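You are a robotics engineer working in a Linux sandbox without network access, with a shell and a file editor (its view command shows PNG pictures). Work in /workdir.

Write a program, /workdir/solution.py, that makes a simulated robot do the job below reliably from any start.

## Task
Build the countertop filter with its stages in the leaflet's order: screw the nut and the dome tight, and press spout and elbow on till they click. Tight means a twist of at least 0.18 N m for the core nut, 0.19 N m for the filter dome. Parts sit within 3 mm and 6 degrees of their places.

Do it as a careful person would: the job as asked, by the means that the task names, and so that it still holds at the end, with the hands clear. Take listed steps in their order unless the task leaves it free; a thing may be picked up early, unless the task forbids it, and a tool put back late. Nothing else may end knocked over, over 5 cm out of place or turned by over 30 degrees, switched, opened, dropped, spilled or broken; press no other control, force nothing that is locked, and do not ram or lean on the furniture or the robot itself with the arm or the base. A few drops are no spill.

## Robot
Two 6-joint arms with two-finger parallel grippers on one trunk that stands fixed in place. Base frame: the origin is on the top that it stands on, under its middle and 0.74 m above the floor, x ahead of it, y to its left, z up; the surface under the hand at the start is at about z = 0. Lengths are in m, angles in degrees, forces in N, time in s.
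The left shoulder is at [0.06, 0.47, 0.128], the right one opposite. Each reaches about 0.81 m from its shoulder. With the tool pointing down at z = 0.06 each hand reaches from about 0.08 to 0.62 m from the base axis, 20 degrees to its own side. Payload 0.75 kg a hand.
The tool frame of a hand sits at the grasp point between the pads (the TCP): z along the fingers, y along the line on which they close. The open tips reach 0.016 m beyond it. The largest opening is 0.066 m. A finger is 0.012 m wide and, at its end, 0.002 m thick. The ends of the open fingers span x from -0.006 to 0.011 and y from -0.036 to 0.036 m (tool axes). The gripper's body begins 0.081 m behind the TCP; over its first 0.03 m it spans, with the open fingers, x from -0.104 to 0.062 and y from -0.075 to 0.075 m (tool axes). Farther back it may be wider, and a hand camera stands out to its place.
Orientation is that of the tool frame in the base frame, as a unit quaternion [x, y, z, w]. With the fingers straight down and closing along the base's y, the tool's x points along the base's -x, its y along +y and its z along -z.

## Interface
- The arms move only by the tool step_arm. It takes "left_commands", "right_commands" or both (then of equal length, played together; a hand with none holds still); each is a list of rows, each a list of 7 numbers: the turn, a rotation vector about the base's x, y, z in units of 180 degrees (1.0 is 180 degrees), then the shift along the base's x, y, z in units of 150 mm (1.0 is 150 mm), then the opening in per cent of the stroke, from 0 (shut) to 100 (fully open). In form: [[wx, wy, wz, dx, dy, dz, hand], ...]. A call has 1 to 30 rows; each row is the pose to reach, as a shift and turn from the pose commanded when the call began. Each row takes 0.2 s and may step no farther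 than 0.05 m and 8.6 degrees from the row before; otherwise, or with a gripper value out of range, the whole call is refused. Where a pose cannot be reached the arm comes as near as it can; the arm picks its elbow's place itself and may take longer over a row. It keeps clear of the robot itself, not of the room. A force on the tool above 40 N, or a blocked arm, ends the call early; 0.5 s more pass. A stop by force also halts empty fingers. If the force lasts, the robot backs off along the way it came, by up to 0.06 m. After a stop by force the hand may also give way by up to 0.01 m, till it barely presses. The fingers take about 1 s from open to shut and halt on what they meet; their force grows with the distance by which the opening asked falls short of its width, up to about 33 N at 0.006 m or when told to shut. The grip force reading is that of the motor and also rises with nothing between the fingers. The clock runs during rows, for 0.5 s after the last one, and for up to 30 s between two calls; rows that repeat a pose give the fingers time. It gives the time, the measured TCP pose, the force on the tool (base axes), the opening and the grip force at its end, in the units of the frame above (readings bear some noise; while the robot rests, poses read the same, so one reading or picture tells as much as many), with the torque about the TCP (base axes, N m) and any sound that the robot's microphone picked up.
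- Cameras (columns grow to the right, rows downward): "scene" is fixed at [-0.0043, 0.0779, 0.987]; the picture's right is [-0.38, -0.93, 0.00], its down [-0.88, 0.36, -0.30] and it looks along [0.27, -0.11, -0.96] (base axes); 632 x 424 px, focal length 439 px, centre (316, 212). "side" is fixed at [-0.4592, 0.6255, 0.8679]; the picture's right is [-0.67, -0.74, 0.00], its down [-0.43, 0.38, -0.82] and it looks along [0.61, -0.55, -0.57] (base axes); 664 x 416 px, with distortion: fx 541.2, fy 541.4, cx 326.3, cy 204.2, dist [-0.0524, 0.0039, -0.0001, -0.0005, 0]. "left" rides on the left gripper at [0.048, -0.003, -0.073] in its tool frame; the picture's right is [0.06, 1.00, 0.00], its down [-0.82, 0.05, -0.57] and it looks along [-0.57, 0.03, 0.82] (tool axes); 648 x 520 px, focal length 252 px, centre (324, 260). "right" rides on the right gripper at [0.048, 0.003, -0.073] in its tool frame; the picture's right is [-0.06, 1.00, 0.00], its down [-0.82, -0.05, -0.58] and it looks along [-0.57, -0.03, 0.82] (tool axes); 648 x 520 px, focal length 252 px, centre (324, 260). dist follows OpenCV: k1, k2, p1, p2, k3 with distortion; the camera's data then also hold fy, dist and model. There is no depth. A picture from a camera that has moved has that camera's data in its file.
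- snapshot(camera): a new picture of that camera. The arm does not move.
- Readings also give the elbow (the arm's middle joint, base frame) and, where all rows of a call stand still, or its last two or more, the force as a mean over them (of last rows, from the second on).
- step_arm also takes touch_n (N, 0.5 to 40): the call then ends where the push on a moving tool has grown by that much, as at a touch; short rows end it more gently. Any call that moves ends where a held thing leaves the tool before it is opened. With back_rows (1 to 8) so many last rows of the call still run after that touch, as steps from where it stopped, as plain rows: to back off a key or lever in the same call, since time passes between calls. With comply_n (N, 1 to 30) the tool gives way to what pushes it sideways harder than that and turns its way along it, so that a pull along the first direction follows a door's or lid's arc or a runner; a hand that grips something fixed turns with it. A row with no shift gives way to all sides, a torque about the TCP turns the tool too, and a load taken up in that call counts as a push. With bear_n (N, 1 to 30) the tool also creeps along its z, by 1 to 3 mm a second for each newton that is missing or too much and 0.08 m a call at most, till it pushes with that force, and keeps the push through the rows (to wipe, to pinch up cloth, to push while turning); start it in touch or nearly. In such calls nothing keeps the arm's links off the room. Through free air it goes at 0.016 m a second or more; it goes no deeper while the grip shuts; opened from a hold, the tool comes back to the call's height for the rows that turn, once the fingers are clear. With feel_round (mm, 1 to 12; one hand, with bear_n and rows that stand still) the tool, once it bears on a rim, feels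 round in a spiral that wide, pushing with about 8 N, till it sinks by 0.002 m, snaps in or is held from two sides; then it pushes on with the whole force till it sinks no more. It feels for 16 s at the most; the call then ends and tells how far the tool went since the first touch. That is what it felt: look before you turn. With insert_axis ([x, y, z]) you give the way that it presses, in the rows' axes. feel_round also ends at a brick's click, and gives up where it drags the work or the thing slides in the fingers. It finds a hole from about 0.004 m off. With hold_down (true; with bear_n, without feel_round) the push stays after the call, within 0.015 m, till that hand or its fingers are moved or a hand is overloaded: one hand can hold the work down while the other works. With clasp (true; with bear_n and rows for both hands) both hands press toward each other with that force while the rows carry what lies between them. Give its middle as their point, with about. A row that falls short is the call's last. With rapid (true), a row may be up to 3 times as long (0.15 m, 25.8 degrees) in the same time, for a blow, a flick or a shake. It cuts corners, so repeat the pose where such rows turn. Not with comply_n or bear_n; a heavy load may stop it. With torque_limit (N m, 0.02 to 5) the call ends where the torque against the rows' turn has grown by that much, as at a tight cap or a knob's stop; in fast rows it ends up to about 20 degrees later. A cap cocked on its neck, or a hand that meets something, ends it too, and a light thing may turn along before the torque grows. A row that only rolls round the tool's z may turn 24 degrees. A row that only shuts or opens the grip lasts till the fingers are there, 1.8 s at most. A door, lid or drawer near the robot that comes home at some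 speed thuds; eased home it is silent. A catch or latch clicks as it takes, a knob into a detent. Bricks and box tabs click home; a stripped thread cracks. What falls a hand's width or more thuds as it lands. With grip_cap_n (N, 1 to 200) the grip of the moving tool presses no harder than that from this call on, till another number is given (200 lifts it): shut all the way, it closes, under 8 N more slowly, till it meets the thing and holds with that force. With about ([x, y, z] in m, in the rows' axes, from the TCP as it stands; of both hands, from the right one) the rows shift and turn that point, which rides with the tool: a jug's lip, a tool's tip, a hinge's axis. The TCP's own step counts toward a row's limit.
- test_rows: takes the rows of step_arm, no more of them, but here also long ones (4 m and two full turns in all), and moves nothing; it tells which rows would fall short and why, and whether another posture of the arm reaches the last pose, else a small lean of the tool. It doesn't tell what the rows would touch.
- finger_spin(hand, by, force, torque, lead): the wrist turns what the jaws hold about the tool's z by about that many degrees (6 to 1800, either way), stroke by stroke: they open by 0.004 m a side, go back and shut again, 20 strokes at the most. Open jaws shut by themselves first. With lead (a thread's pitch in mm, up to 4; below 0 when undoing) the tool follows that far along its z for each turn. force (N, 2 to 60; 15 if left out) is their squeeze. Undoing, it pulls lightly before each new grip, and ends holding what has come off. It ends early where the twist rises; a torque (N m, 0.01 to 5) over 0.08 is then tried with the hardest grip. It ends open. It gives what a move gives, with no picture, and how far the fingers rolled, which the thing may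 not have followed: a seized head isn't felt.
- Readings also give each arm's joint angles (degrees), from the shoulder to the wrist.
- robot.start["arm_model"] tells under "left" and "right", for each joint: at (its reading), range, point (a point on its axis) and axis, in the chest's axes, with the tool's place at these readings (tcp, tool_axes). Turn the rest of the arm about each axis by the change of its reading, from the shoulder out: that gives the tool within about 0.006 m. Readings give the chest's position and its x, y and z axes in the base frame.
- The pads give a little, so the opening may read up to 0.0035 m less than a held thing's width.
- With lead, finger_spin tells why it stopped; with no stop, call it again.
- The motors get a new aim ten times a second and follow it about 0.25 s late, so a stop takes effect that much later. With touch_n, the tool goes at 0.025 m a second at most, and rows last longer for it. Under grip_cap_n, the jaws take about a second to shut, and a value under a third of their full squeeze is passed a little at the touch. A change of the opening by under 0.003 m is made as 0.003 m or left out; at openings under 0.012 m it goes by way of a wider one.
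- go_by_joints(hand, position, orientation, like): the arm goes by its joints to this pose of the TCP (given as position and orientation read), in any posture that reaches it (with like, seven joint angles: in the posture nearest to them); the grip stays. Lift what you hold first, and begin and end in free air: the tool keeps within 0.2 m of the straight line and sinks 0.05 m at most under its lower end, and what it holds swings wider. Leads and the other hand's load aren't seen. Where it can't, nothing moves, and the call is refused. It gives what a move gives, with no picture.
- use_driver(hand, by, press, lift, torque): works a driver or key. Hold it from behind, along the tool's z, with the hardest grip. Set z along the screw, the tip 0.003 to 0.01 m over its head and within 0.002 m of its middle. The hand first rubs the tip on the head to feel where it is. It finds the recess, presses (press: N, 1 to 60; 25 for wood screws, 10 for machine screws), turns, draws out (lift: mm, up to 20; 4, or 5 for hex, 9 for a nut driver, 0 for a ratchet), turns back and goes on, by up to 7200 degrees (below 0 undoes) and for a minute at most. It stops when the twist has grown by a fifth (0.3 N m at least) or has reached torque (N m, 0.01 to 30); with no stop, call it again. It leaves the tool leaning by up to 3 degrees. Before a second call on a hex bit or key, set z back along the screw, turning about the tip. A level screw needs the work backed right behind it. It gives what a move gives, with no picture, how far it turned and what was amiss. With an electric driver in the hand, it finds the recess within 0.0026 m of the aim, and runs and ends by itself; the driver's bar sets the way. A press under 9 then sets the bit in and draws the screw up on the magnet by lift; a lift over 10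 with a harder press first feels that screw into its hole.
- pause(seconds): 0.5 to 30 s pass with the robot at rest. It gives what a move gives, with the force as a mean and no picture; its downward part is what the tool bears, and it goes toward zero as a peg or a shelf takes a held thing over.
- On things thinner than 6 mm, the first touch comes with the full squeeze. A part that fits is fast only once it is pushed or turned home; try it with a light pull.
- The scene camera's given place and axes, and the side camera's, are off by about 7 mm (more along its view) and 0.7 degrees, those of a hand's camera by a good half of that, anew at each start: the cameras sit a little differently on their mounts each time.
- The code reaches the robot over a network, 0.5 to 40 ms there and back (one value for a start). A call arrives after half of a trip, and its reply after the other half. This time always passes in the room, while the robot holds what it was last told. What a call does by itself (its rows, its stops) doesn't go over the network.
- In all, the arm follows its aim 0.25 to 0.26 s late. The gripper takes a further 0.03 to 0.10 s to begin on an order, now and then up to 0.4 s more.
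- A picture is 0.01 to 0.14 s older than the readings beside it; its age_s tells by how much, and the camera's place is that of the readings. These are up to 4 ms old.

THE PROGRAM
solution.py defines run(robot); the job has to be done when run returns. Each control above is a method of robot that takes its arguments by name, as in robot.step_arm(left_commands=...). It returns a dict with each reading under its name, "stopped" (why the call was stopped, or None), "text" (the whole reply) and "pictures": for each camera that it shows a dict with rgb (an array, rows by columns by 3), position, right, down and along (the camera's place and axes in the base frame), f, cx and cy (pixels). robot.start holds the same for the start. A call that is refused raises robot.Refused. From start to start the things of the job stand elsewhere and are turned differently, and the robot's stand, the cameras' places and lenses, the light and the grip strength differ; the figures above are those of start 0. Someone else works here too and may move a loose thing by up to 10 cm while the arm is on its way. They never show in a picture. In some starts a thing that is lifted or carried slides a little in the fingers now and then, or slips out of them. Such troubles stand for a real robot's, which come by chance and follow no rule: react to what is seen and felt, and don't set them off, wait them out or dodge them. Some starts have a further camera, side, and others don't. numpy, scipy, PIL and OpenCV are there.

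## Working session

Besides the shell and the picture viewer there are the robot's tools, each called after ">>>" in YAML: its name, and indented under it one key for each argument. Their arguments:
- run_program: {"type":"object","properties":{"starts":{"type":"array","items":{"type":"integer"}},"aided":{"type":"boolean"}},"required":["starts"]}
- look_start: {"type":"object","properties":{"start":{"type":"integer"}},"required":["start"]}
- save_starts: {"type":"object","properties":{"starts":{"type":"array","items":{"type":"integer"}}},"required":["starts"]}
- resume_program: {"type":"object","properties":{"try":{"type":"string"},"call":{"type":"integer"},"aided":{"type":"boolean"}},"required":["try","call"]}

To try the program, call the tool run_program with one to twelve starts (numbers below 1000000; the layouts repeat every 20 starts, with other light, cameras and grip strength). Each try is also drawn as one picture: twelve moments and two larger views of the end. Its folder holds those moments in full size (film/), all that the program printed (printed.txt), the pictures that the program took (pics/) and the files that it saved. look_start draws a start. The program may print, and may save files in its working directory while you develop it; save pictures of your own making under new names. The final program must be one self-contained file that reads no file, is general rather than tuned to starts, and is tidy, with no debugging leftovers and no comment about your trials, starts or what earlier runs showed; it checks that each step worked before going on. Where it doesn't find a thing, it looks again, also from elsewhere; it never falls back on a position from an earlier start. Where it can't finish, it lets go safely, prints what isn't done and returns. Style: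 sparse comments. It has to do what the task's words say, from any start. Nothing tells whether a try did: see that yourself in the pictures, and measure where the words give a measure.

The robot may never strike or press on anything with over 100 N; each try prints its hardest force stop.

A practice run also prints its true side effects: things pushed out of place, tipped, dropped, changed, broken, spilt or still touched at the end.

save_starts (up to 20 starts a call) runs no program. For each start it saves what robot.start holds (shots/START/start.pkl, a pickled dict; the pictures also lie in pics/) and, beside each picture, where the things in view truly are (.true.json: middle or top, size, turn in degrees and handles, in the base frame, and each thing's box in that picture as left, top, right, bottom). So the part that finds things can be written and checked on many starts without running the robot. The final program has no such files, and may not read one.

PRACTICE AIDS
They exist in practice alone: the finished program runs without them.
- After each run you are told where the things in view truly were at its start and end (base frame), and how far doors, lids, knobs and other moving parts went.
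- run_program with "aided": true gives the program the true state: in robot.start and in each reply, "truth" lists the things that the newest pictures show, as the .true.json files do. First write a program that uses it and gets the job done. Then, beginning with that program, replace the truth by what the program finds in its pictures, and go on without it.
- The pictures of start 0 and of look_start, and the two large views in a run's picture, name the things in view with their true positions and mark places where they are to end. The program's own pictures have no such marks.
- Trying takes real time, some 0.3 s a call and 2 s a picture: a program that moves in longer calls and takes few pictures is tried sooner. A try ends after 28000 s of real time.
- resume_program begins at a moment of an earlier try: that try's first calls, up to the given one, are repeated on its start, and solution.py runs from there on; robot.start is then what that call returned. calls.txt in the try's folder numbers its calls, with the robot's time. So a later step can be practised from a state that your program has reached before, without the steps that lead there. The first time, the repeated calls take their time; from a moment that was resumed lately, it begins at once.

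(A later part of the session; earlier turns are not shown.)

```bash
cd /workdir; wc -l src/*; cat src/5*
```

```text
   68 src/0_dev.txt
  115 src/1_geometry.py
  195 src/2_shapes.py
  239 src/3_vision.py
  309 src/4_arm.py
   97 src/5_parts.py
  161 src/6_job.py
  243 src/7_sight.py
  228 src/8_work.py
  261 src/9_job.py
 1916 total


class Part:
    """A part of the filter, in a frame at the middle of its underside.

    seat: its place on the base. bulk: cylinders that enclose it. width: between the fingers.
    grasps: tool poses in its frame, by lean and yaw. entry: the top of what it goes over.
    rests: the height at which it lies on the tray. top: what shows of it once it is on.
    pitch: that of its thread. turning: the hand's height on it for screwing.
    tube: a frame with z along the tube by which it is held.
    """

    def __init__(self, name, shape, seat, bulk, width, grasps, entry=STUD_TOP, rests=0.004, squeeze=20,
                 top=None, pitch=0.0, turning=0.0, tube=np.eye(4)):
        self.name, self.shape, self.seat, self.bulk, self.width = name, shape, frame(seat), bulk, width
        self.grasps, self.penalty = grasps, np.zeros(grasps.shape[:-2])
        self.entry, self.rests, self.squeeze = entry, rests, squeeze
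        self.top, self.pitch, self.turning, self.tube = top or shape, pitch, turning, tube
        self.round, self.level = not seat[:2].any(), seat[2]
        self.points = np.concatenate([centre + radius * spokes(unit(b - a), 8) for a, b, radius in bulk
                                      for centre in np.linspace(a, b, 2 + int(np.linalg.norm(b - a) / 0.02))])
        self.height = self.points[:, 2].max()

    def allow(self, grasps, penalty):
        """Adds grasps for when the best ones are out of reach."""
        self.grasps, self.penalty = np.r_[self.grasps, grasps], np.r_[self.penalty, np.full(grasps.shape[:-2], penalty)]
        return self


# In the tool frame: the middle of the pads, and the fingers' lowest corner when the hand leans.
PAD, TIP = np.array([0.0025, 0, 0.009]), np.array([0.008, 0, 0.016])
ALL_ROUND = np.arange(0, 360, 10.0)


def grasps(hold, leans, yaws=ALL_ROUND, pad=PAD):
    return pointing(hold, np.array(yaws, float), np.array(leans, float)[:, None]) @ frame(-pad)


def disc(name, shape, radius, height, level, hold, leans, other_leans, pad=PAD, **more):
    part = Part(name, shape, level * Z, [(ORIGIN, height * Z, radius)], 2 * radius,
                grasps(hold * Z, leans, pad=pad), **more)
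    return part.allow(grasps(hold * Z, other_leans, pad=pad), 2.0)


SEAL = disc('core seal', washer_shape('red', 0.01885, 0.004), 0.01885, 0.004, BOSS_TOP, 0.0035, [38], [48],
            rests=0.012, squeeze=200)
STAGES = [disc(f'{name} stage', stage_shape(colour), 0.022, 0.02, BOSS_TOP + 0.004 + 0.02 * k, 0.013, [35], [20, 50])
          for k, (name, colour) in enumerate([('sediment', 'white'), ('alloy', 'gold'), ('carbon', 'black'),
                                              ('mineral', 'pink'), ('stone', 'green')])]
PLATE = disc('pressure plate', washer_shape('grey', 0.0208, 0.008), 0.0208, 0.008, BOSS_TOP + 0.104,
             0.0085, [0, 10], [25, 40], rests=0.012)
NUT = disc('core nut', nut_shape(), 0.0142, 0.014, BOSS_TOP + 0.112, 0.0105, [0], [20, 35], pad=PAD * Z,
           pitch=0.00125, turning=0.021)
DOME = disc('filter dome', dome_shape(), 0.029, 0.163, SLAB_TOP, 0.152, [15, 20, 25, 30, 35], [5, 45],
            top=cap_shape(), pitch=0.003, turning=0.1665)
DOME_CAP = [(0.14 * Z, 0.163 * Z, 0.029)]


HOOK = hook_shape()


def spout_grasps(tools, gap_wanted):
    """Those that keep the hand clear of the hook, and the hook out of the camera's view of the sleeve."""
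    tools = tools.reshape(-1, 4, 4)
    hand = transform(tools, np.r_[hand_points(0.012), hand_points(0.03)])
    sight = np.linspace(transform(tools, CAMERA), 0.02 * Z, 40, axis=1)
    return tools[(distance(hand, HOOK.solids) > gap_wanted) & (distance(sight, HOOK.solids) > 0.004)]


# Just clear of the sleeve: fingertips that rub on it turn the spout, but it stops them if the tube slips.
BY_FOOT = spout_grasps(grasps(0.0395 * Z, [35, 40, 45, 50, 60], pad=TIP), 0.009)
SPOUT = Part('spout', foot_shape().add(HOOK), OUTLET + COLLAR_TOP * Z,
             [(ORIGIN, 0.034 * Z, 0.01), *foot_shape().add(HOOK).solids], 0.0094, BY_FOOT, NIPPLE_TOP,
             squeeze=200, top=foot_shape())
SPOUT.allow(spout_grasps(grasps(0.06 * Z, [30, 40, 50]), 0.006), 1.5)
SPOUT.allow(spout_grasps(grasps(0.08 * Z, [40, 50]), 0.004), 2.0)
SPOUT.allow(grasps(0.108 * Z, range(-10, 41, 10), [-90])[:, 0], 5.0)

# Held by its branch, the elbow can be reached in more ways, but it tips when pushed hard.
BRANCH = 0.024 * Z
BY_SLEEVE = grasps(BRANCH - 0.002 * X, [-50, -40, -35, -30, 40, 45, 50, 60], [0, 180]).reshape(-1, 4, 4)
BY_BRANCH = np.array([frame(BRANCH - 0.02 * X) @ turned(X, roll) @ grasps(ORIGIN, range(-40, 41, 10), [0, 180])
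                      for roll in range(-45, 46, 15)]).reshape(-1, 4, 4)
ELBOW = Part('inlet elbow', elbow_shape(), INLET + COLLAR_TOP * Z,
             [(ORIGIN, 0.034 * Z, 0.01), (BRANCH, BRANCH - 0.028 * X, 0.01)], 0.0196, BY_SLEEVE, NIPPLE_TOP,
             squeeze=200, tube=frame(BRANCH) @ turned(Y, 90))
ELBOW.allow(BY_BRANCH, 1.5)
ON_TOP = grasps(0.034 * Z, [15, 20, 25, 35], pad=TIP)
PARTS = [SEAL, *STAGES, PLATE, NUT, DOME, SPOUT, ELBOW]

BASE, SOCKET, SOCKETED = base_shape(), socket_shape(0.06), socket_shape(0.11).add(HOOK)
UPPER_SPOUT = Shape().add(HOOK).bar(np.arange(0.04, 0.11, 0.004)[:, None] * Z, 0.0046)
BASE_BULK = [(x * X, x * X + SLAB_TOP * Z, 0.06) for x in (-0.035, 0, 0.035)] + [
    (ORIGIN, BOSS_TOP * Z, 0.025), (ORIGIN, STUD_TOP * Z, 0.006),
    (OUTLET, OUTLET + NIPPLE_TOP * Z, 0.008), (INLET, INLET + NIPPLE_TOP * Z, 0.008)]
TRUNK = [(ORIGIN, 0.05 * Z, 0.05), (ORIGIN, Z, 0.03)]
PEDESTAL = [(ORIGIN, 0.2 * Z, 0.115)]
```

```bash
cd /workdir; cat src/8*
```

```text
SHOULDER = 0.148

# Where the arm cannot put a plug on the right way round, it may put it on turned by so much, at this cost.
ASKEW, ASKEW_COST = np.array([0, 20, -20, 40, -40]), np.array([0, 4, 4, 5, 5])

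# Where a seat may truly be, about the place at which it is seen.
SPOTS = 0.0005 * np.mgrid[-7:8, -7:8, 0:1].reshape(3, -1).T


def bell(offsets, width):
    return np.exp(-0.5 * (offsets ** 2).sum(-1) / width ** 2)


class Handling(Scene):
    """Takes parts up and brings them to the base."""

    def cost_at_seat(self, arm, part, holds):
        return self.cost(arm, self.base @ part.seat @ holds, part.width + 0.01, part, part.entry + 0.015 - part.level)

    def plan(self, arm, part):
        """The grasp that suits both the part's place and its seat."""
        holds = part.grasps
        if self.places[part][2, 3] < 0.008:
            holds = frame(np.maximum(0.0005 - transform(holds, TIP)[..., 2:], 0) * Z) @ holds
        cost = self.cost(arm, self.places[part] @ holds, part.width + 0.02, part, 0.05) + part.penalty
        if part.round:
            cost += self.cost_at_seat(arm, part, holds).min(1, keepdims=True)
        else:
            cost += (self.cost_at_seat(arm, part, turned(Z, ASKEW) @ holds[:, None]) + ASKEW_COST).min(1)
        log('plan', part.name, np.array(np.unravel_index(cost.argmin(), cost.shape)), part.penalty.flat[cost.argmin()], cost.min())  #D
        if cost.min() > 20:
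            raise Trouble(f'there is no room to grasp the {part.name}')
        self.firm = not part.penalty.flat[cost.argmin()]
        return holds.reshape(-1, 4, 4)[cost.argmin()]

    def pick(self, arm, part):
        self.inspect(arm, part)
        if part is SPOUT:
            self.see_spout(arm)
        shape, sigma = SOCKETED if part is SPOUT else part.shape, spread((1, 1, 4 if part is ELBOW else 0.01), 3)
        for _ in range(4):
            guess, hold = self.places[part], self.plan(arm, part)
            arm.opening = min(part.width + 0.022, FULL_OPENING)
            hover = max(0.022, part.height + 0.008 - transform(hold, TIP)[2])
            self.travel(arm, guess @ (hold @ frame(-0.05 * Z) if part is SPOUT else raised(hold, hover)))
            view = arm.look()
            fit = locate(view, shape, guess, sigma, 3 * sigma)
            note(part.name, view, fit, 'moved', 1000 * gap(guess, fit.pose)[3:])  #D
            if fit.quality < 0.55:
                raise Trouble(f'the {part.name} is not where it was')
            self.places[part] = fit.pose if part is SPOUT else levelled(fit.pose)
            if np.linalg.norm(gap(guess, fit.pose)[3:]) < 0.006:
                break
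        if part is not SPOUT:
            arm.settle(self.places[part] @ raised(hold, hover - 0.008), 0.001, 0.004)
        self.taken_from = self.places[part]
        self.close_on(arm, part, hold)
        arm.move(raised(arm.tool, 0.045 if part is SPOUT else 0.025), 0.01, rest=0)
        if part is SPOUT:
            self.fixtures += placed(SOCKET.solids, self.taken_from)

    def close_on(self, arm, part, hold):
        goal = self.where(part) @ hold
        self.shunned.append(goal)
        if part is SPOUT:
            arm.settle(goal @ frame(-0.04 * Z), 0.0015, 0.004)
            arm.move(goal @ frame(-0.006 * Z), 0.012)
        if arm.lower(goal, 6) > 0.004:
            raise Trouble(f'the fingers are held up above the {part.name}')
        arm.settle(goal, 0.001, 0.002, 1)
        arm.grip(0, part.squeeze)
        if part is SPOUT and arm.width > part.width + 0.003:
            arm.grip(part.width + 0.02)
            arm.move(raised(arm.tool, 0.003), 0.002)
            arm.grip(0, part.squeeze)
        log('gripped', 1000 * arm.width, arm.reply[arm.side + '_gripper_force'])  #D
        if not self.grips(arm, part):
            raise Trouble(f'the fingers did not close on the {part.name}')
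        self.held, self.grasp = part, inverse(arm.tool) @ self.where(part)
        if not part.round:
            self.taken = self.grasp = squared(self.grasp @ part.tube) @ inverse(part.tube)
        self.shunned.pop()
        (self.mounted if part in self.mounted else self.places).pop(part)

    def grips(self, arm, part):
        return arm.opening == 0 and -0.005 < arm.width - part.width < 0.003

    def over(self, level, yaw=0.0):
        """The tool pose that holds the part over its seat at this height, turned by yaw."""
        return raised(self.base @ self.held.seat @ self.hold(yaw), level - self.held.level)

    def hold(self, yaw):
        """The tool's pose at the seat. For a round part, yaw is that of the hand in the room."""
        tool = inverse(self.grasp)
        return turned(Z, yaw - (facing(tool) + heading(self.base[:, 0]) if self.held.round else 0)) @ tool

    def misplaced(self, arm):
        """How far the held part is beside its seat's axis, how high it is above the base, and how much it leans."""
        pose = inverse(self.base) @ arm.tool @ self.grasp
        return np.linalg.norm(pose[:2, 3] - self.held.seat[:2, 3]), pose[2, 3], angle(pose[:3, 2], Z)

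    def see_both(self, arm):
        if not self.grips(arm, self.held):
            raise Trouble(f'the {self.held.name} has slipped out of the fingers')
        view = arm.look()
        self.see_held(arm, view)
        self.see_base(view, self.misplaced(arm)[1])
        log('   misplaced', np.array(self.misplaced(arm)) * [1000, 1000, 1])  #D

    def centre(self, arm, level, yaw, within):
        for _ in range(4):
            arm.settle(self.over(level, yaw), min(within, 0.0008), 0.002)
            self.see_both(arm)
            aside, _, lean = self.misplaced(arm)
            if aside < within and lean < 1.5:
                break

    def approach(self, arm, within):
        """Brings the held part just above what it goes over. Returns the yaw at which it does so."""
        part = self.held
        yaws, extra = (ALL_ROUND, 0) if part.round else (ASKEW, ASKEW_COST)
        yaw = yaws[(self.cost_at_seat(arm, part, self.hold(yaws)) + extra).argmin()]
        tool = self.over(part.entry + 0.015, yaw)
        away = rotate(tool, arm.mount[:3, 3]) if part.round else rotate(self.base, part.seat[:3, 3])
        shares = np.array([1, 0.7, 0.4, 0])
        tools = frame(np.outer(shares, (0.05 if part is DOME else 0.02) * unit(away * FLAT))) @ tool
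        self.travel(arm, tools[(self.cost(arm, tools, part.width, part) - 2 * shares).argmin()])
        self.see_both(arm)
        self.centre(arm, part.entry + 0.006, yaw, within)
        checkpoint(self, part.name + ' above', yaw=yaw)  #D
        return yaw

    def thread(self, arm, level, yaw, most, near=0.0035):
        """Lowers the held part to this height. If held up, it is lifted and tried at the likeliest spot left."""
        part = self.held
        odds, shift = bell(SPOTS, 0.0007 + 0.005 * part.height), ORIGIN
        for tries in range(7):
            if (left := arm.lower(frame(shift) @ self.over(level, yaw), most + tries / 2, 0.004, near)) < near:
                self.base = frame(shift) @ self.base
                return
            missed = ((arm.touch @ self.grasp)[:3, 3] - transform(self.base, part.seat[:3, 3])) * FLAT
            odds *= 1 - 0.9 * bell(SPOTS - missed, 0.0008)
            shift = SPOTS[(bell(SPOTS[:, None] - SPOTS, 0.001) @ odds).argmax()]
            log('   missed', 1000 * missed[:2], 'next', 1000 * shift[:2])  #D
            arm.ease()
            arm.move(raised(arm.tool, 0.006), 0.003)
            if part is not DOME:  # The stages behind its glass would mislead the camera.
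                self.see_both(arm)
            arm.settle(frame(shift) @ self.over(level + left + 0.006, yaw), 0.0008, 0.002)
        raise Trouble(f'the {part.name} is held up above its seat')

    def release(self, arm, play=0.012):
        arm.ease()
        part, self.held = self.held, None
        self.mounted[part] = inverse(self.base) @ arm.tool @ self.grasp
        arm.grip(min(part.width + play, FULL_OPENING))

    def put_back(self, arm, insist=False):
        """Sets the held part down where it came from, unless the pin there keeps it from standing."""
        part, tool = self.held, self.taken_from @ inverse(self.grasp)
        self.travel(arm, raised(tool, 0.04))
        for _ in range(5):
            arm.settle(raised(tool, 0.032 if part is SPOUT else 0.022))
            down = arm.lower(raised(tool, -0.001), 4, 0.005) < 0.005
            arm.ease()
            if down:
                break
        if not (down or insist):
            return arm.move(raised(tool, 0.04), 0.01)
        self.held, self.places[part] = None, self.taken_from
        arm.grip(min(part.width + 0.02, FULL_OPENING))
        self.back_off(arm)

    def back_off(self, arm):
        """Draws the hand back along its fingers; at the end of its reach, less far or leaning."""
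        for lean, share in itertools.product((0, -10, -20), (1, 0.8, 0.6)):
            tool = arm.tool @ turned(Y, lean) @ frame(-share * BACK_OFF * Z)
            if arm.solve(tool, arm.joints)[1] > 0:
                return arm.move(tool, 0.015)

    def come_to(self, arms, part, holds, opening):
        """Brings the best placed arm in front of a part that is on the base. Returns it and its hold."""
        holds = holds.reshape(-1, 4, 4)
        poses = np.array([self.where(part), self.base @ part.seat])[:, None]
        costs = [self.cost(arm, poses @ holds, opening, part, BACK_OFF).max(0) for arm in arms]
        chosen, best = np.unravel_index(np.argmin(costs + np.arange(len(arms))[:, None]), np.shape(costs))
        log('come to', part.name, arms[chosen].side, np.min(costs, 1))  #D
        if costs[chosen][best] > 20:
            raise Trouble(f'there is no room to get at the {part.name}')
        arm = self.take_turn(arms[chosen])
        arm.opening = max(opening, 0.03)
        self.travel(arm, self.where(part) @ holds[best] @ frame(-BACK_OFF * Z))
        self.see_seated(arm.look(), part)
        return arm, holds[best]

    def take_turn(self, arm):
        """Gets the other arm out of the way, and this one ready."""
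        self.park(next(other for other in self.arms.values() if other is not arm))
        if not arm.calibrated:
            self.calibrate(arm)
        return arm

    def lift_off(self, arm):
        """Lifts a part well clear of the base. One that is nearly home, or would lift the base too, is left on it."""
        part, (aside, level, _) = self.held, self.misplaced(arm)
        if aside < 0.004 and level < (SHOULDER - 0.004 if part is SEAL else part.level + 0.007):
            self.release(arm, 0.02)
            self.back_off(arm)
        elif aside < 0.03 and level < part.entry + 0.03:
            tools = raised(arm.tool, part.entry - level + np.array([0.04, 0.03, 0.02, 0.012])[:, None])
            arm.move(tools[np.argmax(arm.solve(tools, arm.joints)[1] > 0)], 0.01)

    def withdraw(self):
        """Gets the hands clear after a step went wrong."""
        for arm in self.arms.values():
            arm.ease()
            if self.held and self.grips(arm, self.held):
                self.lift_off(arm)
                continue
            if self.held and arm.opening == 0:
                if self.misplaced(arm)[0] < 0.01:
                    self.mounted[self.held] = self.held.seat
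                self.held = None
            if self.clearance(arm.tool, hand_points(arm.width)) < 0.02:
                arm.grip(min(max(arm.width + 0.012, 0.03), FULL_OPENING))
                self.back_off(arm)
```

```bash
cd /workdir; cat src/9*
```

```text
SNUG, TIGHT = 0.12, 0.26
STROKE = 165
ATTEMPTS = 6


class Job(Handling):
    """Each part is put on, and then made fast."""

    def slide_on(self, arm, part):
        yaw = self.approach(arm, 0.0012)
        self.thread(arm, max(SHOULDER - 0.008, part.level), yaw, 7)
        arm.lower(self.over(part.level - 0.0005, yaw), 12, 0.025)
        self.release(arm)
        self.back_off(arm)
        self.see_seated(arm.look(), part)

    def push_on(self, arm, part):
        """The seal is a snug fit. It tips in the fingers if it is pushed before it has entered."""
        yaw = self.approach(arm, 0.0012)
        self.centre(arm, SHOULDER + 0.006, yaw, 0.001)
        self.thread(arm, SHOULDER - 0.003, yaw, 3.5, 0.0016)
        if arm.lower(self.over(SHOULDER - 0.014, yaw), 17, 0.006) < 0.003:
            arm.lower(self.over(part.level, yaw), 19, 0.018, 0.011)
        self.release(arm)
        self.back_off(arm)
        self.see_seated(arm.look(), part)

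    def press_down(self, arm, part):
        """Presses on a disc with a fingertip on either side of the core till it is seated.

        Pressed off its middle, it tips and jams, so the aim shifts towards the side that has stayed high.
        """
        yaw = facing(arm.tool)
        ahead, aim = rotate(turned(Z, yaw), X), -0.001
        lowest, stalls = np.inf, 0
        while (level := self.mounted[part][2, 3]) > part.level + 0.002:
            lowest, stalls = (level, 0) if level < lowest - 0.002 else (lowest, stalls + 1)
            if stalls > 3:
                raise Trouble(f'the {part.name} does not go down')
            aim = np.clip(aim - 0.006 * self.where(part)[:3, 2] @ ahead, -0.005, 0.003)
            tool = pointing(self.base[:3, 3] + aim * ahead, yaw, 38) @ frame(-TIP)
            log('   press', 1000 * level, 'lean %.1f' % np.degrees(self.where(part)[:3, 2] @ ahead), 'aim', 1000 * aim)  #D
            arm.settle(raised(tool, level + part.height + 0.009), 0.001)
            arm.grip(0.022)
            arm.lower(raised(tool, part.level + part.height - 0.004), 26 + 2 * stalls, 0.012, 0 if stalls else 0.0045)
            self.mounted[part] = frame((transform(arm.tool, TIP)[2] - self.base[2, 3] - part.height) * Z)
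            arm.ease()
            arm.opening = 0.05
            self.back_off(arm)
            self.see_seated(arm.look(), part)

    def set_nut(self, arm, part):
        self.thread(arm, part.level + 0.006, self.approach(arm, 0.001), 5)
        self.release(arm, 0.028)

    def set_dome(self, arm, part):
        yaw = self.approach(arm, 0.001)
        self.thread(arm, SHOULDER - 0.014, yaw, 6)
        arm.lower(self.over(BOSS_TOP + 0.008, yaw), 5, 0.016)
        self.thread(arm, part.level + 0.005, yaw, 6)
        self.release(arm)

    def on_axis(self, arm, part):
        """The pose in which the hand holds the nut or the dome, and rolls about its axis."""
        return pointing(self.where(part)[:3, 3] + part.turning * Z, facing(arm.tool), 0) @ frame(arm.offset * FLAT)

    def headroom(self, arm, part):
        """How far the hand can rise from there, up to where the fingers are well clear of the part."""
        rises = np.linspace(0, part.height + 0.026 - part.turning, 9)
        return rises[arm.solve(raised(self.on_axis(arm, part), rises[:, None]))[1] > 3].max(initial=-1)

    def rise(self, arm, part):
        arm.settle(raised(self.on_axis(arm, part), max(self.headroom(arm, part), 0)), 0.0015, 0.004, 1)

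    def straddle(self, arm, part):
        """Lowers the open fingers to either side of the part, and sees that they stay there when the arm relaxes."""
        for _ in range(3):
            self.rise(arm, part)
            goal = self.on_axis(arm, part)
            if arm.lower(goal, 7) < 0.004:
                arm.settle(goal, 0.001, 0.002, 0.8)
                arm.relax()
                if (np.abs(gap(arm.tool, goal)[3:]) < 0.003).all():
                    return
            log('   straddle again', 1000 * gap(arm.tool, goal)[3:])  #D
            arm.ease()
        raise Trouble(f'the fingers do not get round the {part.name}')

    def turn(self, arm, part, to, step, twist):
        """One stroke clockwise, pushing down so that the base stays put. Returns whether the twist stopped it."""
        opening = arm.opening
        self.straddle(arm, part)
        arm.grip(0)
        tell(arm, 'grip')  #D
        if not self.grips(arm, part):
            raise Trouble(f'the fingers did not close on the {part.name}')
        arm.move(arm.tool, push=12 if twist == TIGHT else 9)
        tell(arm, 'push')  #D
        stopped = arm.roll(to, step, torque_limit=twist)
        tell(arm, 'turned')  #D
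        arm.relax()
        arm.grip(opening)
        truly(self.robot, arm.side, part.name, 'filter base')  #D
        return 'torque' in (stopped or '')

    def tighten(self, arm, part):
        """Turns in long strokes till the part seats, then slowly up to the twist. The hand turns back above it."""
        if self.headroom(left := self.arms['left'], part) > self.headroom(arm, part):
            self.back_off(arm)
            arm, _ = self.come_to([left], part, part.grasps, min(part.width + 0.028, FULL_OPENING))
        snug = tight = False
        for _ in range(18):
            above = self.see_seated(arm.look(), part)
            self.rise(arm, part)
            snug, tight = snug and above < 0.002, tight and above < 0.002
            if tight or not snug or arm.spin > STROKE - 40:
                arm.relax()
                arm.roll(0 if tight or snug else -STROKE)
            if tight:
                return self.back_off(arm)
            if snug:
                checkpoint(self, part.name + ' snug')  #D
                snug = tight = self.turn(arm, part, arm.spin + 40, 2, TIGHT)
            else:
                snug = self.turn(arm, part, STROKE, 11.5 if above < part.pitch + 0.001 else 23, SNUG)
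        raise Trouble(f'the {part.name} does not get tight')

    def plug_on(self, arm, part):
        """The click locks a plug's turn, and the held spout's hook is out of sight: it is left loose at first."""
        yaw = self.approach(arm, 0.001)
        self.thread(arm, part.level + 0.002, yaw, 4)
        grasp = self.grasp
        self.see_both(arm)
        truly(self.robot, arm.side, part.name, 'filter base')  #D
        _, level, lean = self.misplaced(arm)
        if level > part.level + 0.009 or lean > 18:
            raise Trouble(f'the {part.name} is not on its nipple')
        self.grasp = grasp
        self.set_plug(arm, part, part is ELBOW and self.firm and not yaw)

    def clicked(self):
        return any(arm.clicked for arm in self.arms.values())

    def set_plug(self, arm, part, press):
        if press and not self.clicked():
            arm.lower(self.over(part.level - (0.011 if part is SPOUT else 0.008)), 32, 0.004, 0)
        self.release(arm, 0.02 if part is SPOUT else 0.012)
        self.mounted[part] = upright(part.seat[:3, 3], heading(self.mounted[part][:, 0]))
        self.back_off(arm)
        truly(self.robot, arm.side, part.name, 'filter base')  #D
        self.see_seated(arm.look(), part)
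        if self.clearance(arm.tool, hand_points(arm.width)) < 0.015:
            self.back_off(arm)

    def press_top(self, arms, part):
        """Presses with both fingertips, set apart so that the part doesn't turn under them."""
        arm, hold = self.come_to(arms, part, ON_TOP, 0.006)
        arm.grip(0.006)
        home = self.base @ part.seat @ hold
        arm.settle(raised(home, 0.009), 0.001)
        arm.lower(raised(home, -0.006), 32, 0.004, 0)
        arm.ease()
        arm.opening = 0.04
        self.back_off(arm)
        truly(self.robot, arm.side, part.name, 'filter base')  #D
        self.see_seated(arm.look(), part)
        return arm

    def press_home(self, arm, part):
        """Turns a loose plug the right way and presses it till it clicks, with either hand."""
        arms = [arm, self.arms['left']]
        for tries in range(4):
            if part is SPOUT:
                self.see_spout(arm)
            askew = abs(heading(self.mounted[part][:, 0]))
            log('askew', askew)  #D
            checkpoint(self, part.name + ' loose')  #D
            if self.clicked():
                if askew > 6:
                    print(f'The {part.name} has clicked, but is turned by {askew:.0f} degrees.')
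            elif part is ELBOW and askew < 2.5 + tries / 2:
                arm = self.press_top(arms, part)
            else:
                arm, hold = self.come_to(arms, part, BY_FOOT if part is SPOUT else part.grasps, part.width + 0.02)
                if part is SPOUT:  # Loose, it rests at least this high.
                    self.mounted[part][2, 3] = max(self.mounted[part][2, 3], part.level + 0.002)
                self.close_on(arm, part, hold)
                arm.settle(self.over(self.misplaced(arm)[1]), 0.001, 0.002)
                self.set_plug(arm, part, part is SPOUT and askew < 12)
            if self.clicked():
                return
        raise Trouble(f'the {part.name} does not click')

    def recover(self, arm, part, attempt):
        """Finds out where things are after a step went wrong."""
        self.withdraw()
        if self.held and attempt == 3 and part is not SPOUT:
            self.put_back(arm)
        self.survey()
        in_doubt = not self.held and (part in self.mounted or part.round and attempt > 2)
        if in_doubt and arm.calibrated and not self.clicked():
            self.seek(arm, part)

    def install(self, part):
        arm = self.arms['left' if part in (SEAL, *STAGES) else 'right']
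        put_on, make_fast = {
            SEAL: (self.push_on, self.press_down),
            NUT: (self.set_nut, self.tighten), DOME: (self.set_dome, self.tighten),
            SPOUT: (self.plug_on, self.press_home), ELBOW: (self.plug_on, self.press_home),
        }.get(part, (self.slide_on, self.press_down))
        self.shunned = []
        for hand in self.arms.values():
            hand.clicked = False
        for attempt in range(ATTEMPTS):
            try:
                if attempt:
                    self.recover(arm, part, attempt)
                self.take_turn(arm)
                if arm.side == 'right' and SPOUT not in (*self.places, *self.mounted, self.held):
                    self.see_spout(arm)
                if part not in self.mounted:
                    if not self.held:
                        checkpoint(self, part.name)  #D
                        self.pick(arm, part)
                    put_on(arm, part)
                elif part.round:
                    self.come_to([arm], part, part.grasps, min(part.width + 0.028, FULL_OPENING))
                make_fast(arm, part)
                self.mounted[part] = part.seat
                return self.built.append(part)
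            except Trouble as trouble:
                log('TROUBLE', trouble)  #D
                reason = trouble
        raise reason

    def leave(self):
        """Sets down what is still held, and takes both hands away."""
        for _ in range(2):
            try:
                if len(self.built) < len(PARTS):
                    self.withdraw()
                for arm in self.arms.values():
                    if self.held and self.grips(arm, self.held):
                        self.put_back(arm, insist=True)
                    self.park(arm)
                return
            except Trouble as trouble:
                print(f'While taking the hands away: {trouble}.')


def run(robot):
    job = Job(robot)
    try:
        job.survey()
        for part in PARTS:
            job.install(part)
    except Trouble as trouble:
        print('Not done:', ', '.join(part.name for part in PARTS if part not in job.built), f'({trouble}).')
    job.leave()
```

```bash
cd /workdir; cat src/6* src/7*
```

```text
BACK_OFF = 0.045


def levelled(pose):
    return upright(pose[:3, 3], heading(pose[:, 0]))


def mask(view, solids):
    for a, b, radius in solids:
        view.cover(np.concatenate([end + radius * spokes(unit(b - a), 16) for end in (a, b)]))


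class Bench:
    """What is where on the table, and how the arms get about among it.

    places: the loose parts' poses. mounted: those of the parts on the base, in its frame.
    built: the parts that are finished. grasp: the held part's pose in the tool frame; taken: as it was before the
    fine corrections, which would add up where the picture tells little. far: the x at which the leaflet begins.
    shunned: tool poses that have not worked out. cast: the scene camera's colour cast.
    """

    def __init__(self, robot):
        self.robot = robot
        self.arms = {side: Arm(robot, side) for side in ('left', 'right')}
        self.base, self.places, self.mounted, self.built = None, {}, {}, []
        self.held, self.grasp, self.taken, self.taken_from, self.firm = None, None, None, None, False
        self.fixtures = TRUNK + [solid for arm in self.arms.values()
                                 for solid in placed(PEDESTAL, frame(arm.shoulder * FLAT))]
        self.far, self.shunned, self.cast = 0.45, [], ORIGIN

    def where(self, part):
        return self.base @ self.mounted[part] if part in self.mounted else self.places[part]

    def obstacles(self, without=None):
        solids = list(self.fixtures)
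        if self.base is not None:
            solids += placed(BASE_BULK, self.base)
        for part in (*self.places, *self.mounted):
            if part is not without:
                solids += placed(part.bulk, self.where(part))
        return solids

    def clearance(self, tools, points, without=None):
        """How far points on the hand keep from things, the table, the wall and the leaflet that leans behind."""
        points = transform(tools, points)
        height = points[..., 2]
        behind = np.maximum(self.far + 0.4 * height - points[..., 0], height - 0.28)
        room = np.min([behind, height, points[..., 1] - WALL], axis=0)
        return np.minimum(distance(points, self.obstacles(without)), room.min(-1))

    def forearm_room(self, arm, joints):
        things = distance(arm.forearm(joints), self.obstacles()[len(self.fixtures):]) - 0.055
        return np.minimum(things, arm.elbow_room(joints) + 0.005)

    def cost(self, arm, tools, opening=FULL_OPENING, without=None, lift=0.0):
        """How awkward tool poses are; with lift, also coming down to them from so high and backing off again."""
        joints, room = arm.solve(tools)
        poses = [tools]
        if lift:
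            poses += [raised(tools, lift), tools @ frame(-min(BACK_OFF, lift) * Z)]
            room = np.min([room] + [arm.solve(pose, joints)[1] for pose in poses[1:]], axis=0)
        cost = np.abs(joints[..., 3]) / 60 + np.abs(joints[..., 5]) / 200 + np.maximum(25 - room, 0) / 10
        for pose in self.shunned:
            apart = np.linalg.norm(gap(tools, pose).reshape(*cost.shape, 2, 3), axis=-1)
            cost += 3 * (apart < (0.35, 0.08)).all(-1)
        cost[(room < 2) | (self.forearm_room(arm, joints) < 0.005)] = np.inf
        for pose, wanted in zip(poses, (0.012, 0.025, 0.02)) if (room >= 2).any() else ():
            clear = self.clearance(pose[room >= 2], hand_points(opening), without)
            cost[room >= 2] += 100 * np.maximum(wanted - clear, 0) + 1000 * np.maximum(-clear, 0)
        return cost

    def ways(self, arm, tool):
        """Paths that rise, swing over and go down to a pose."""
        start = arm.tool
        low, high = sorted((start[2, 3], tool[2, 3]))
        levels = low + np.arange(0, 0.28, 0.03)
        if self.held:
            levels = levels[np.argsort(abs(levels - high))]
        for level, slant in itertools.product(levels, (0, 1)):
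            legs = []
            for end, seed in ((start, arm.joints), (tool, None)):
                rise = max(level - end[2, 3], 0) * (Z - slant * end[:3, 2] * FLAT / max(-end[2, 2], 0.5))
                shifts = np.linspace(ORIGIN, rise, 2 + int(np.linalg.norm(rise) / 0.03))
                legs.append(arm.solve(frame(shifts) @ end, seed))
            (up, room_up), (down, room_down) = legs
            if min(room_up.min(), room_down.min()) > min(room_up[0], 0) - 0.5:
                path = np.r_[up[1:], arm.swing_path(up[-1], down[-1]), down[-2::-1]]
                yield path[np.r_[np.abs(np.diff(path, axis=0)).max(1) > 1e-3, True]]

    def detour(self, arm, tool, margin, most):
        """A path round things, found by growing a tree of random moves from either end."""
        def free(a, b):
            return margin(np.linspace(a, b, 2 * len(arm.swing_path(a, b)) + 2)[1:], most) > 0

        random, trees = np.random.default_rng(len(self.shunned)), ([[arm.joints]], [[arm.solve(tool)[0]]])
        for k in range(500 if most > 0.02 else 2000):
            own, other = trees[k % 2], trees[1 - k % 2]
            branch = own[int(len(own) * random.random() ** 0.5)]
            change = random.normal(size=6) * spread(14, 60) * random.uniform(0.2, 1)
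            joints, room = arm.solve(nudge(arm.tool_at(branch[-1]), change), branch[-1])
            if room > 1 and joints[2] > min(branch[-1][2], 20) and free(branch[-1], joints):
                own.append(branch + [joints])
                nearest = other[random.integers(len(other))]
                if free(joints, nearest[-1]):
                    corners = (own[-1] + nearest[::-1])[::-1 if k % 2 else 1]
                    break
        else:
            return None
        path, here = [], 0
        while here < len(corners) - 1:
            farther = range(len(corners) - 1, here + 1, -1)
            there = next((k for k in farther if free(corners[here], corners[k])), here + 1)
            path += [*arm.swing_path(corners[here], corners[there]), corners[there]]
            here = there

    def travel(self, arm, tool):
        """Goes to a pose by a way that keeps the arm and what it holds clear of things."""
        points = hand_points(max(arm.width, arm.opening))
        if self.held:
            points = np.r_[points, transform(self.grasp, self.held.points)]
        ends = np.array([arm.tool, tool])
        at_ends, cramped = self.clearance(ends, points), min(self.forearm_room(arm, arm.joints) - 0.002, 0)

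        def margin(path, most=0.025):
            tools = arm.tool_at(path)
            away = np.linalg.norm(tools[:, None, :3, 3] - ends[:, :3, 3], axis=2)
            wanted = np.minimum(most, (at_ends - 0.004 + 0.15 * away).min(1))
            return min((self.clearance(tools, points) - wanted).min(), self.forearm_room(arm, path).min() - cramped)

        path = next((path for path in self.ways(arm, tool) if margin(path) > 0), None)
        for most in (0.025, 0.012):
            if path is None:
                log('   detour', most)  #D
                path = self.detour(arm, tool, margin, most)
        log('travel', arm.side, 1000 * tool[:3, 3], 'margin %.1f' % (1000 * margin(path) if path is not None else -99), 1000 * at_ends, None if path is None else len(path))  #D
        if stopped := 'no clear way' if path is None else arm.follow(path):
            self.shunned.append(tool)
            raise Trouble(f'the {arm.side} arm did not get there: {stopped}')

    def park(self, arm):
        tool = pointing(arm.shoulder + [0.14, -0.01 * np.sign(arm.shoulder[1]), 0.16], 0, 0)
        if np.linalg.norm(gap(arm.tool, tool)[3:]) > 0.03:
            self.travel(arm, tool)

    def look_at(self, arm, target, side, lean, reach, roll=0, past=()):
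        """Takes a picture of a target from about so many degrees to the side, and past these cylinders."""
        aside, steeper = np.mgrid[-60:61:15, 0:31:10].reshape(2, -1)
        tools = pointing(ORIGIN, heading(target - arm.shoulder) + side + aside, lean - steeper) @ turned(Z, roll)
        sight = arm.mount[:3, 3] + reach * rotate(arm.mount, unit(np.array([0, -0.42, 1])))
        tools = frame(target - rotate(tools, sight)) @ tools
        cost = self.cost(arm, tools) + np.abs(aside) / 30 + steeper / 15
        if past:
            lines = np.linspace(transform(tools, CAMERA), target - 0.06 * Z, 30, axis=1)
            cost += 100 * np.maximum(0.025 - distance(lines, past), 0)
        if cost.min() > 10:
            raise Trouble(f'the {arm.side} arm finds no place to look from')
        self.travel(arm, tools[cost.argmin()])
        return arm.look()


def squared(tube):
    """A tube lies true between the pads, however it was taken."""
    axis = tube[:3, 2]
    tube = frame(PAD, rotation(np.cross(axis, unit(axis * (X + Z))))) @ frame(-PAD) @ tube
    return frame(-transform(tube, (PAD - tube[:3, 3]) @ tube[:3, 2] * Z)[1] * Y) @ tube


TABLE = np.array([[0.08, -0.55], [0.55, 0.55]])

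# The ways in which the spout may be turned and lean while it is loose.
LEANS = np.concatenate([1.5 * ring * spokes(Z, max(6 * ring, 1)) for ring in range(4)])
STANCES = (turned(Z, np.arange(0, 360, 2.0))[:, None] @ turned(LEANS, 1.0)).reshape(-1, 4, 4)


def fit_spout(seen, shape, stances):
    """The pose that fits all views best, and its lead over others in which the hook points elsewhere."""
    results = []
    for stance in stances:
        fits = [Fit(view, shape, foot @ stance, spread((1, 1, 2), 1), foot @ stance) for view, foot in seen]
        hooks = [Fit(view, HOOK, fit.pose, spread(0.05, 0.05), fit.pose) for (view, _), fit in zip(seen, fits)]
        whole, hook = (np.mean([fit.quality * fit.count for fit in some]) for some in (fits, hooks))
        yaws = wrap(heading(np.array([fit.pose[:, 0] for fit in fits])) - heading(fits[-1].pose[:, 0]))
        merit = whole / 165 + hook / len(HOOK.edges) / 2 - yaws.std() / 50
        results.append((merit, hook / len(HOOK.edges), fits[-1].pose @ turned(Z, yaws.mean())))
        results[-1] += (fits,)  #D
    merit, hook, pose = max(results, key=lambda result: result[0])[:3]
    fits = max(results, key=lambda result: result[0])[3]  #D
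    rival = max((other[0] for other in results if angle(other[2][:3, 0], pose[:3, 0]) > 3.5), default=0)
    note('spot spout', seen[-1][0], fits[-1], 'hook %.2f lead %.2f' % (hook, merit - rival), heading(np.array([f.pose[:, 0] for f in fits])))  #D
    return pose if hook > 0.55 else None, merit - rival


class Scene(Bench):
    """Finds things in the pictures."""

    def assembly(self):
        shape = Shape().add(BASE)
        for part in self.built:
            shape.add(part.shape, part.seat)
        return shape

    def find_base(self, view):
        """Looks near where it was, and then all over the table."""
        def fitted(guesses):
            return [refine(view, self.assembly(), guess, spread((0.1, 0.1, 4), (3, 3, 0.1))) for guess in guesses]

        fits = []
        if self.base is not None:
            centre, yaws = self.base[:2, 3], heading(self.base[:, 0]) + np.arange(-60, 61, 10)
            fits = fitted([self.base, *(pose for shape in (BASE, self.assembly())
                                        for pose in scan(view, shape, centre - 0.13, centre + 0.13, 0, yaws, 0.005))])
        if all(fit.quality < 0.6 for fit in fits):
            found = in_any_light(view, lambda: fitted(scan(view, BASE, *TABLE, 0, ALL_ROUND, 0.005, 3)))
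            fits += [fit for fit in found if self.base is None or fit.quality > 0.6]
        if not fits:
            raise Trouble('the base is not to be seen')
        self.base = levelled(best_of(fits).pose)
        if best_of(fits).quality > 0.6 and not self.built:
            view.cast = self.cast = view.cast_on(self.base)
        log('base', 1000 * self.base[:3, 3], heading(self.base[:, 0]), [round(float(f.quality), 2) for f in fits], self.cast)  #D

    def survey(self):
        """Finds the base and the loose parts with the scene camera."""
        for arm in self.arms.values():
            self.park(arm)
        view = View(self.robot.snapshot(camera='scene')['pictures']['scene'], self.cast)
        self.find_base(view)
        mask(view, placed(BASE_BULK, self.base))
        for part in self.mounted:
            mask(view, placed(part.bulk, self.where(part)))
        for part in (DOME, *STAGES, ELBOW, SEAL, NUT, PLATE):
            if part not in self.mounted and part is not self.held:
                yaws = [0] if part.round else np.arange(0, 360, 45)
                for pose in scan(view, part.shape, *TABLE, part.rests, yaws, 0.003):
                    self.places[part] = pose
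                    mask(view, placed(part.bulk, pose))
                    log(part.name, 1000 * pose[:2, 3])  #D
        if not any(arm.calibrated for arm in self.arms.values()):
            self.far = max(pose[0, 3] for pose in self.places.values()) + 0.07

    def calibrate(self, arm):
        arm.opening = FULL_OPENING
        arm.find_mount()
        shape, place, sightings = self.assembly(), self.base[:3, 3], []
        for side, lean, reach, roll in ((0, 15, 0.31, 0), (0, 15, 0.29, 60), (0, 15, 0.29, -60), (45, 30, 0.26, 20),
                                        (-45, 30, 0.26, -20), (0, 45, 0.22, 0), (0, 25, 0.25, 0)):
            try:
                view = self.look_at(arm, place + 0.03 * Z, side, lean, reach, roll)
            except Trouble as trouble:
                log(trouble)  #D
                continue
            rough = spread((3, 3, 5), (20, 20, 8)) if len(sightings) < 3 else spread(1.2, 5)
            fit = best_of(in_any_light(view, lambda: [refine(view, shape, self.base, rough, 4000, 3)]))
            note('base', view, fit)  #D
            if fit.quality > 0.5:
                sightings.append((view, fit))
                self.base, misfits = arm.calibrate(sightings, place)
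                arm.cast = np.median([view.cast_on(fit.pose) for view, fit in sightings], axis=0)
                log('cast', arm.cast)  #D
        if len(sightings) < 4 or misfits.max() > 16:
            raise Trouble(f'the {arm.side} camera does not show the base where it should be')
        arm.calibrated = True

    def see_base(self, view, level=0.0):
        """Measures the base, so that its axis is truest at this height."""
        near, far = spread((0.3, 0.3, 1.5), (3, 3, 1)), spread((0.3, 0.3, 12), (8, 8, 1))
        fit = locate(view, self.assembly(), self.base, near, far)
        note('base', view, fit, 'moved', 1000 * gap(self.base, fit.pose)[3:])  #D
        if fit.quality < 0.42:
            raise Trouble('the base is not where it was')
        self.base = raised(levelled(fit.pose @ frame(level * Z)), -level)

    def see_held(self, arm, view):
        """Measures how the part sits in the fingers, and leaves it out of the picture, but for the dome's glass."""
        part, place, masked = self.held, view.place, view.free
        if part.round:
            pad, shape, grasp = frame(PAD), part.shape, self.grasp
            near, far = spread(3, 2), spread(12, 5)
        else:
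            shape, grasp = part.top, self.taken
            pad = frame(PAD) @ turned(Y, heading((grasp @ part.tube)[[2, 0], 2]))
            roll, slide = (0.01, 3) if part is SPOUT else (0.5 if self.firm else 2.5, 1.2)
            near, far = spread((0.4, 2, roll), (0.8, 0.3, slide)), spread((0.4, 10, 2 * roll), (2.5, 0.3, 2.7 * slide))
        view.free = masked if part is SPOUT else view.bare
        view.place, shape = inverse(pad) @ arm.mount, Shape(shape.roughness).add(shape, inverse(pad) @ grasp)
        fit = locate(view, shape, np.eye(4), near, far, 2 if part.round else 1)
        note('held', view, fit, 'turned', np.degrees(gap(np.eye(4), fit.pose)[:3]))  #D
        if fit.quality < 0.45:
            raise Trouble(f'the {part.name} is not to be seen in the hand')
        self.grasp = pad @ fit.pose @ inverse(pad) @ grasp
        if np.abs(gap(np.eye(4), fit.pose) / near).max() > 4:
            self.taken = self.grasp
        view.place, view.free = place, masked
        mask(view, placed(DOME_CAP if part is DOME else part.bulk, arm.tool @ self.grasp))

    def see_seated(self, view, part, least=0.5):
        """Measures the base, and the part on it; returns how far that is above its seat."""
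        whole = view.free.copy()
        mask(view, placed(part.bulk, self.where(part)))
        self.see_base(view)
        view.free, guess = whole, self.where(part)
        if part.round:
            guess = raised(self.base @ part.seat, self.mounted[part][2, 3] - part.level)
        tilt, yaw = 0.02 if part.pitch else 5 if part is SEAL else 1.5, 4 if part is ELBOW else 0.01
        if part is SPOUT:
            fit, least = refine(view, part.top, guess, spread((1.5, 1.5, 0.01), (0.7, 0.7, 1.2))), least - 0.1
        else:
            near = spread((tilt, tilt, yaw), (1.5, 1.5, 3))
            fit = locate(view, part.top, guess, near, 3 * near)
        off = gap(self.base @ part.seat, fit.pose)
        note('seated', view, fit, 'off', 1000 * off[3:], np.degrees(off[:3]))  #D
        shown = fit.quality >= least and fit.quality * fit.colour > 0.055
        if not shown or np.linalg.norm(off[3:5]) > 0.008 or off[5] < -0.006:
            raise Trouble(f'the {part.name} is not to be seen on the base')
        self.mounted[part] = inverse(self.base) @ fit.pose
        return off[5]

    def seek(self, arm, part):
        """Looks, from several sides, whether a part that has left the hand is on its seat or over it."""
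        heights = np.arange(0, part.entry + 0.002 - part.level, 0.002)[:, None] * Z
        self.mounted.pop(part, None)
        for side in (0, 50, -50):
            try:
                middle = transform(self.base @ part.seat, part.height / 2 * Z)
                view = self.look_at(arm, middle, side, 25, 0.27 + part.height / 4)
                poses = frame(heights) @ part.seat
                self.mounted[part] = poses[match(view, part.top, self.base @ poses, 0.002).argmax()]
                self.see_seated(view, part, 0.6)
                self.places.pop(part, None)
                return
            except Trouble as trouble:
                log('   seek:', trouble)  #D
                self.mounted.pop(part, None)

    def spot(self, view, part, reach):
        """Looks for a loose part within reach of where it was. Returns whether it is there."""
        centre, yaws = self.places[part][:2, 3], [0] if part.round else np.arange(0, 360, 15)
        for pose in scan(view, part.shape, centre - reach, centre + reach, part.rests, yaws, 0.003, 2):
            fit = refine(view, part.shape, pose, spread((0.5, 0.5, 0.01 if part.round else 8), (3, 3, 2)))
            note('spot ' + part.name, view, fit)  #D
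            if fit.quality > 0.5 and fit.colour > (0.08 if part in (NUT, ELBOW) else 0.25):
                self.places[part] = levelled(fit.pose)
                return True
        return False

    def spot_foot(self, view, foot):
        """Where the spout's foot is: on the base, or in a socket near this place."""
        if SPOUT in self.mounted:
            self.see_base(view)
            return transform(self.base, SPOUT.seat[:3, 3] + 0.001 * Z)
        for pose in scan(view, SOCKET, foot[:2] - 0.16, foot[:2] + 0.16, SPOUT.rests, [0], 0.003, 3):
            if (fit := refine(view, SOCKET, pose, spread((0.3, 0.3, 0.01), (3, 3, 1)))).quality > 0.6:
                return fit.pose[:3, 3]
        raise Trouble('the spout is not to be seen')

    def see_spout(self, arm):
        """Looks from several sides, till the pictures together leave no doubt about the way the hook points.

        The spout is too thin for the scene camera. Loose, it stands among the parts that go on last.
        """
        if SPOUT in (*self.places, *self.mounted):
            foot = self.where(SPOUT)[:3, 3]
        else:
            near = [pose for part, pose in self.places.items() if part in (PLATE, NUT, DOME, ELBOW)]
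            foot = np.mean(near or [self.taken_from], axis=0)[:3, 3]
        dome = placed(DOME.bulk, self.where(DOME)) if DOME in (*self.places, *self.mounted) else ()
        shape = SPOUT.shape if SPOUT in self.mounted else SOCKETED
        seen, scores, pose = [], 0, None
        for side, lean in ((-20, 25), (20, 25), (-50, 30), (50, 30), (0, 10), (0, 40)):
            try:
                view = self.look_at(arm, foot + 0.11 * Z, side, lean, 0.26, past=dome)
                foot = self.spot_foot(view, foot)
            except Trouble as trouble:
                log('   see spout:', trouble)  #D
                continue
            seen.append((view, frame(foot)))
            scores += match(view, UPPER_SPOUT, frame(foot) @ STANCES, 0.002, 120)
            if len(seen) > 1:
                pose, lead = fit_spout(seen, shape, STANCES[np.argsort(-scores)[:30]])
                if pose is not None and lead > (0.2 if SPOUT in self.mounted else 0.12) - 0.03 * len(seen):
                    break
        if pose is None:
            raise Trouble('the spout is not to be seen')
        if SPOUT in self.mounted:
            self.mounted[SPOUT] = inverse(self.base) @ pose
        else:
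            self.places[SPOUT] = pose

    def inspect(self, arm, part):
        """Looks over the part and its neighbours before the hand goes down among them."""
        if part not in self.places:
            raise Trouble(f'the {part.name} is not to be seen')
        arm.opening = FULL_OPENING
        target = self.places[part][:3, 3]
        view = self.look_at(arm, target + part.height / 3 * Z, 0, 15, 0.27 + part.height / 4)
        for other, pose in list(self.places.items()):
            shown = view.free[view.index(view.project(pose[:3, 3] + other.height / 3 * Z))]
            if other is not SPOUT and (other is part or shown and np.linalg.norm(pose[:3, 3] - target) < 0.2):
                if not (self.spot(view, other, 0.018) or self.spot(view, other, 0.13)) and other is part:
                    self.shunned.append(arm.tool)
                    raise Trouble(f'the {part.name} is not where it was')
```

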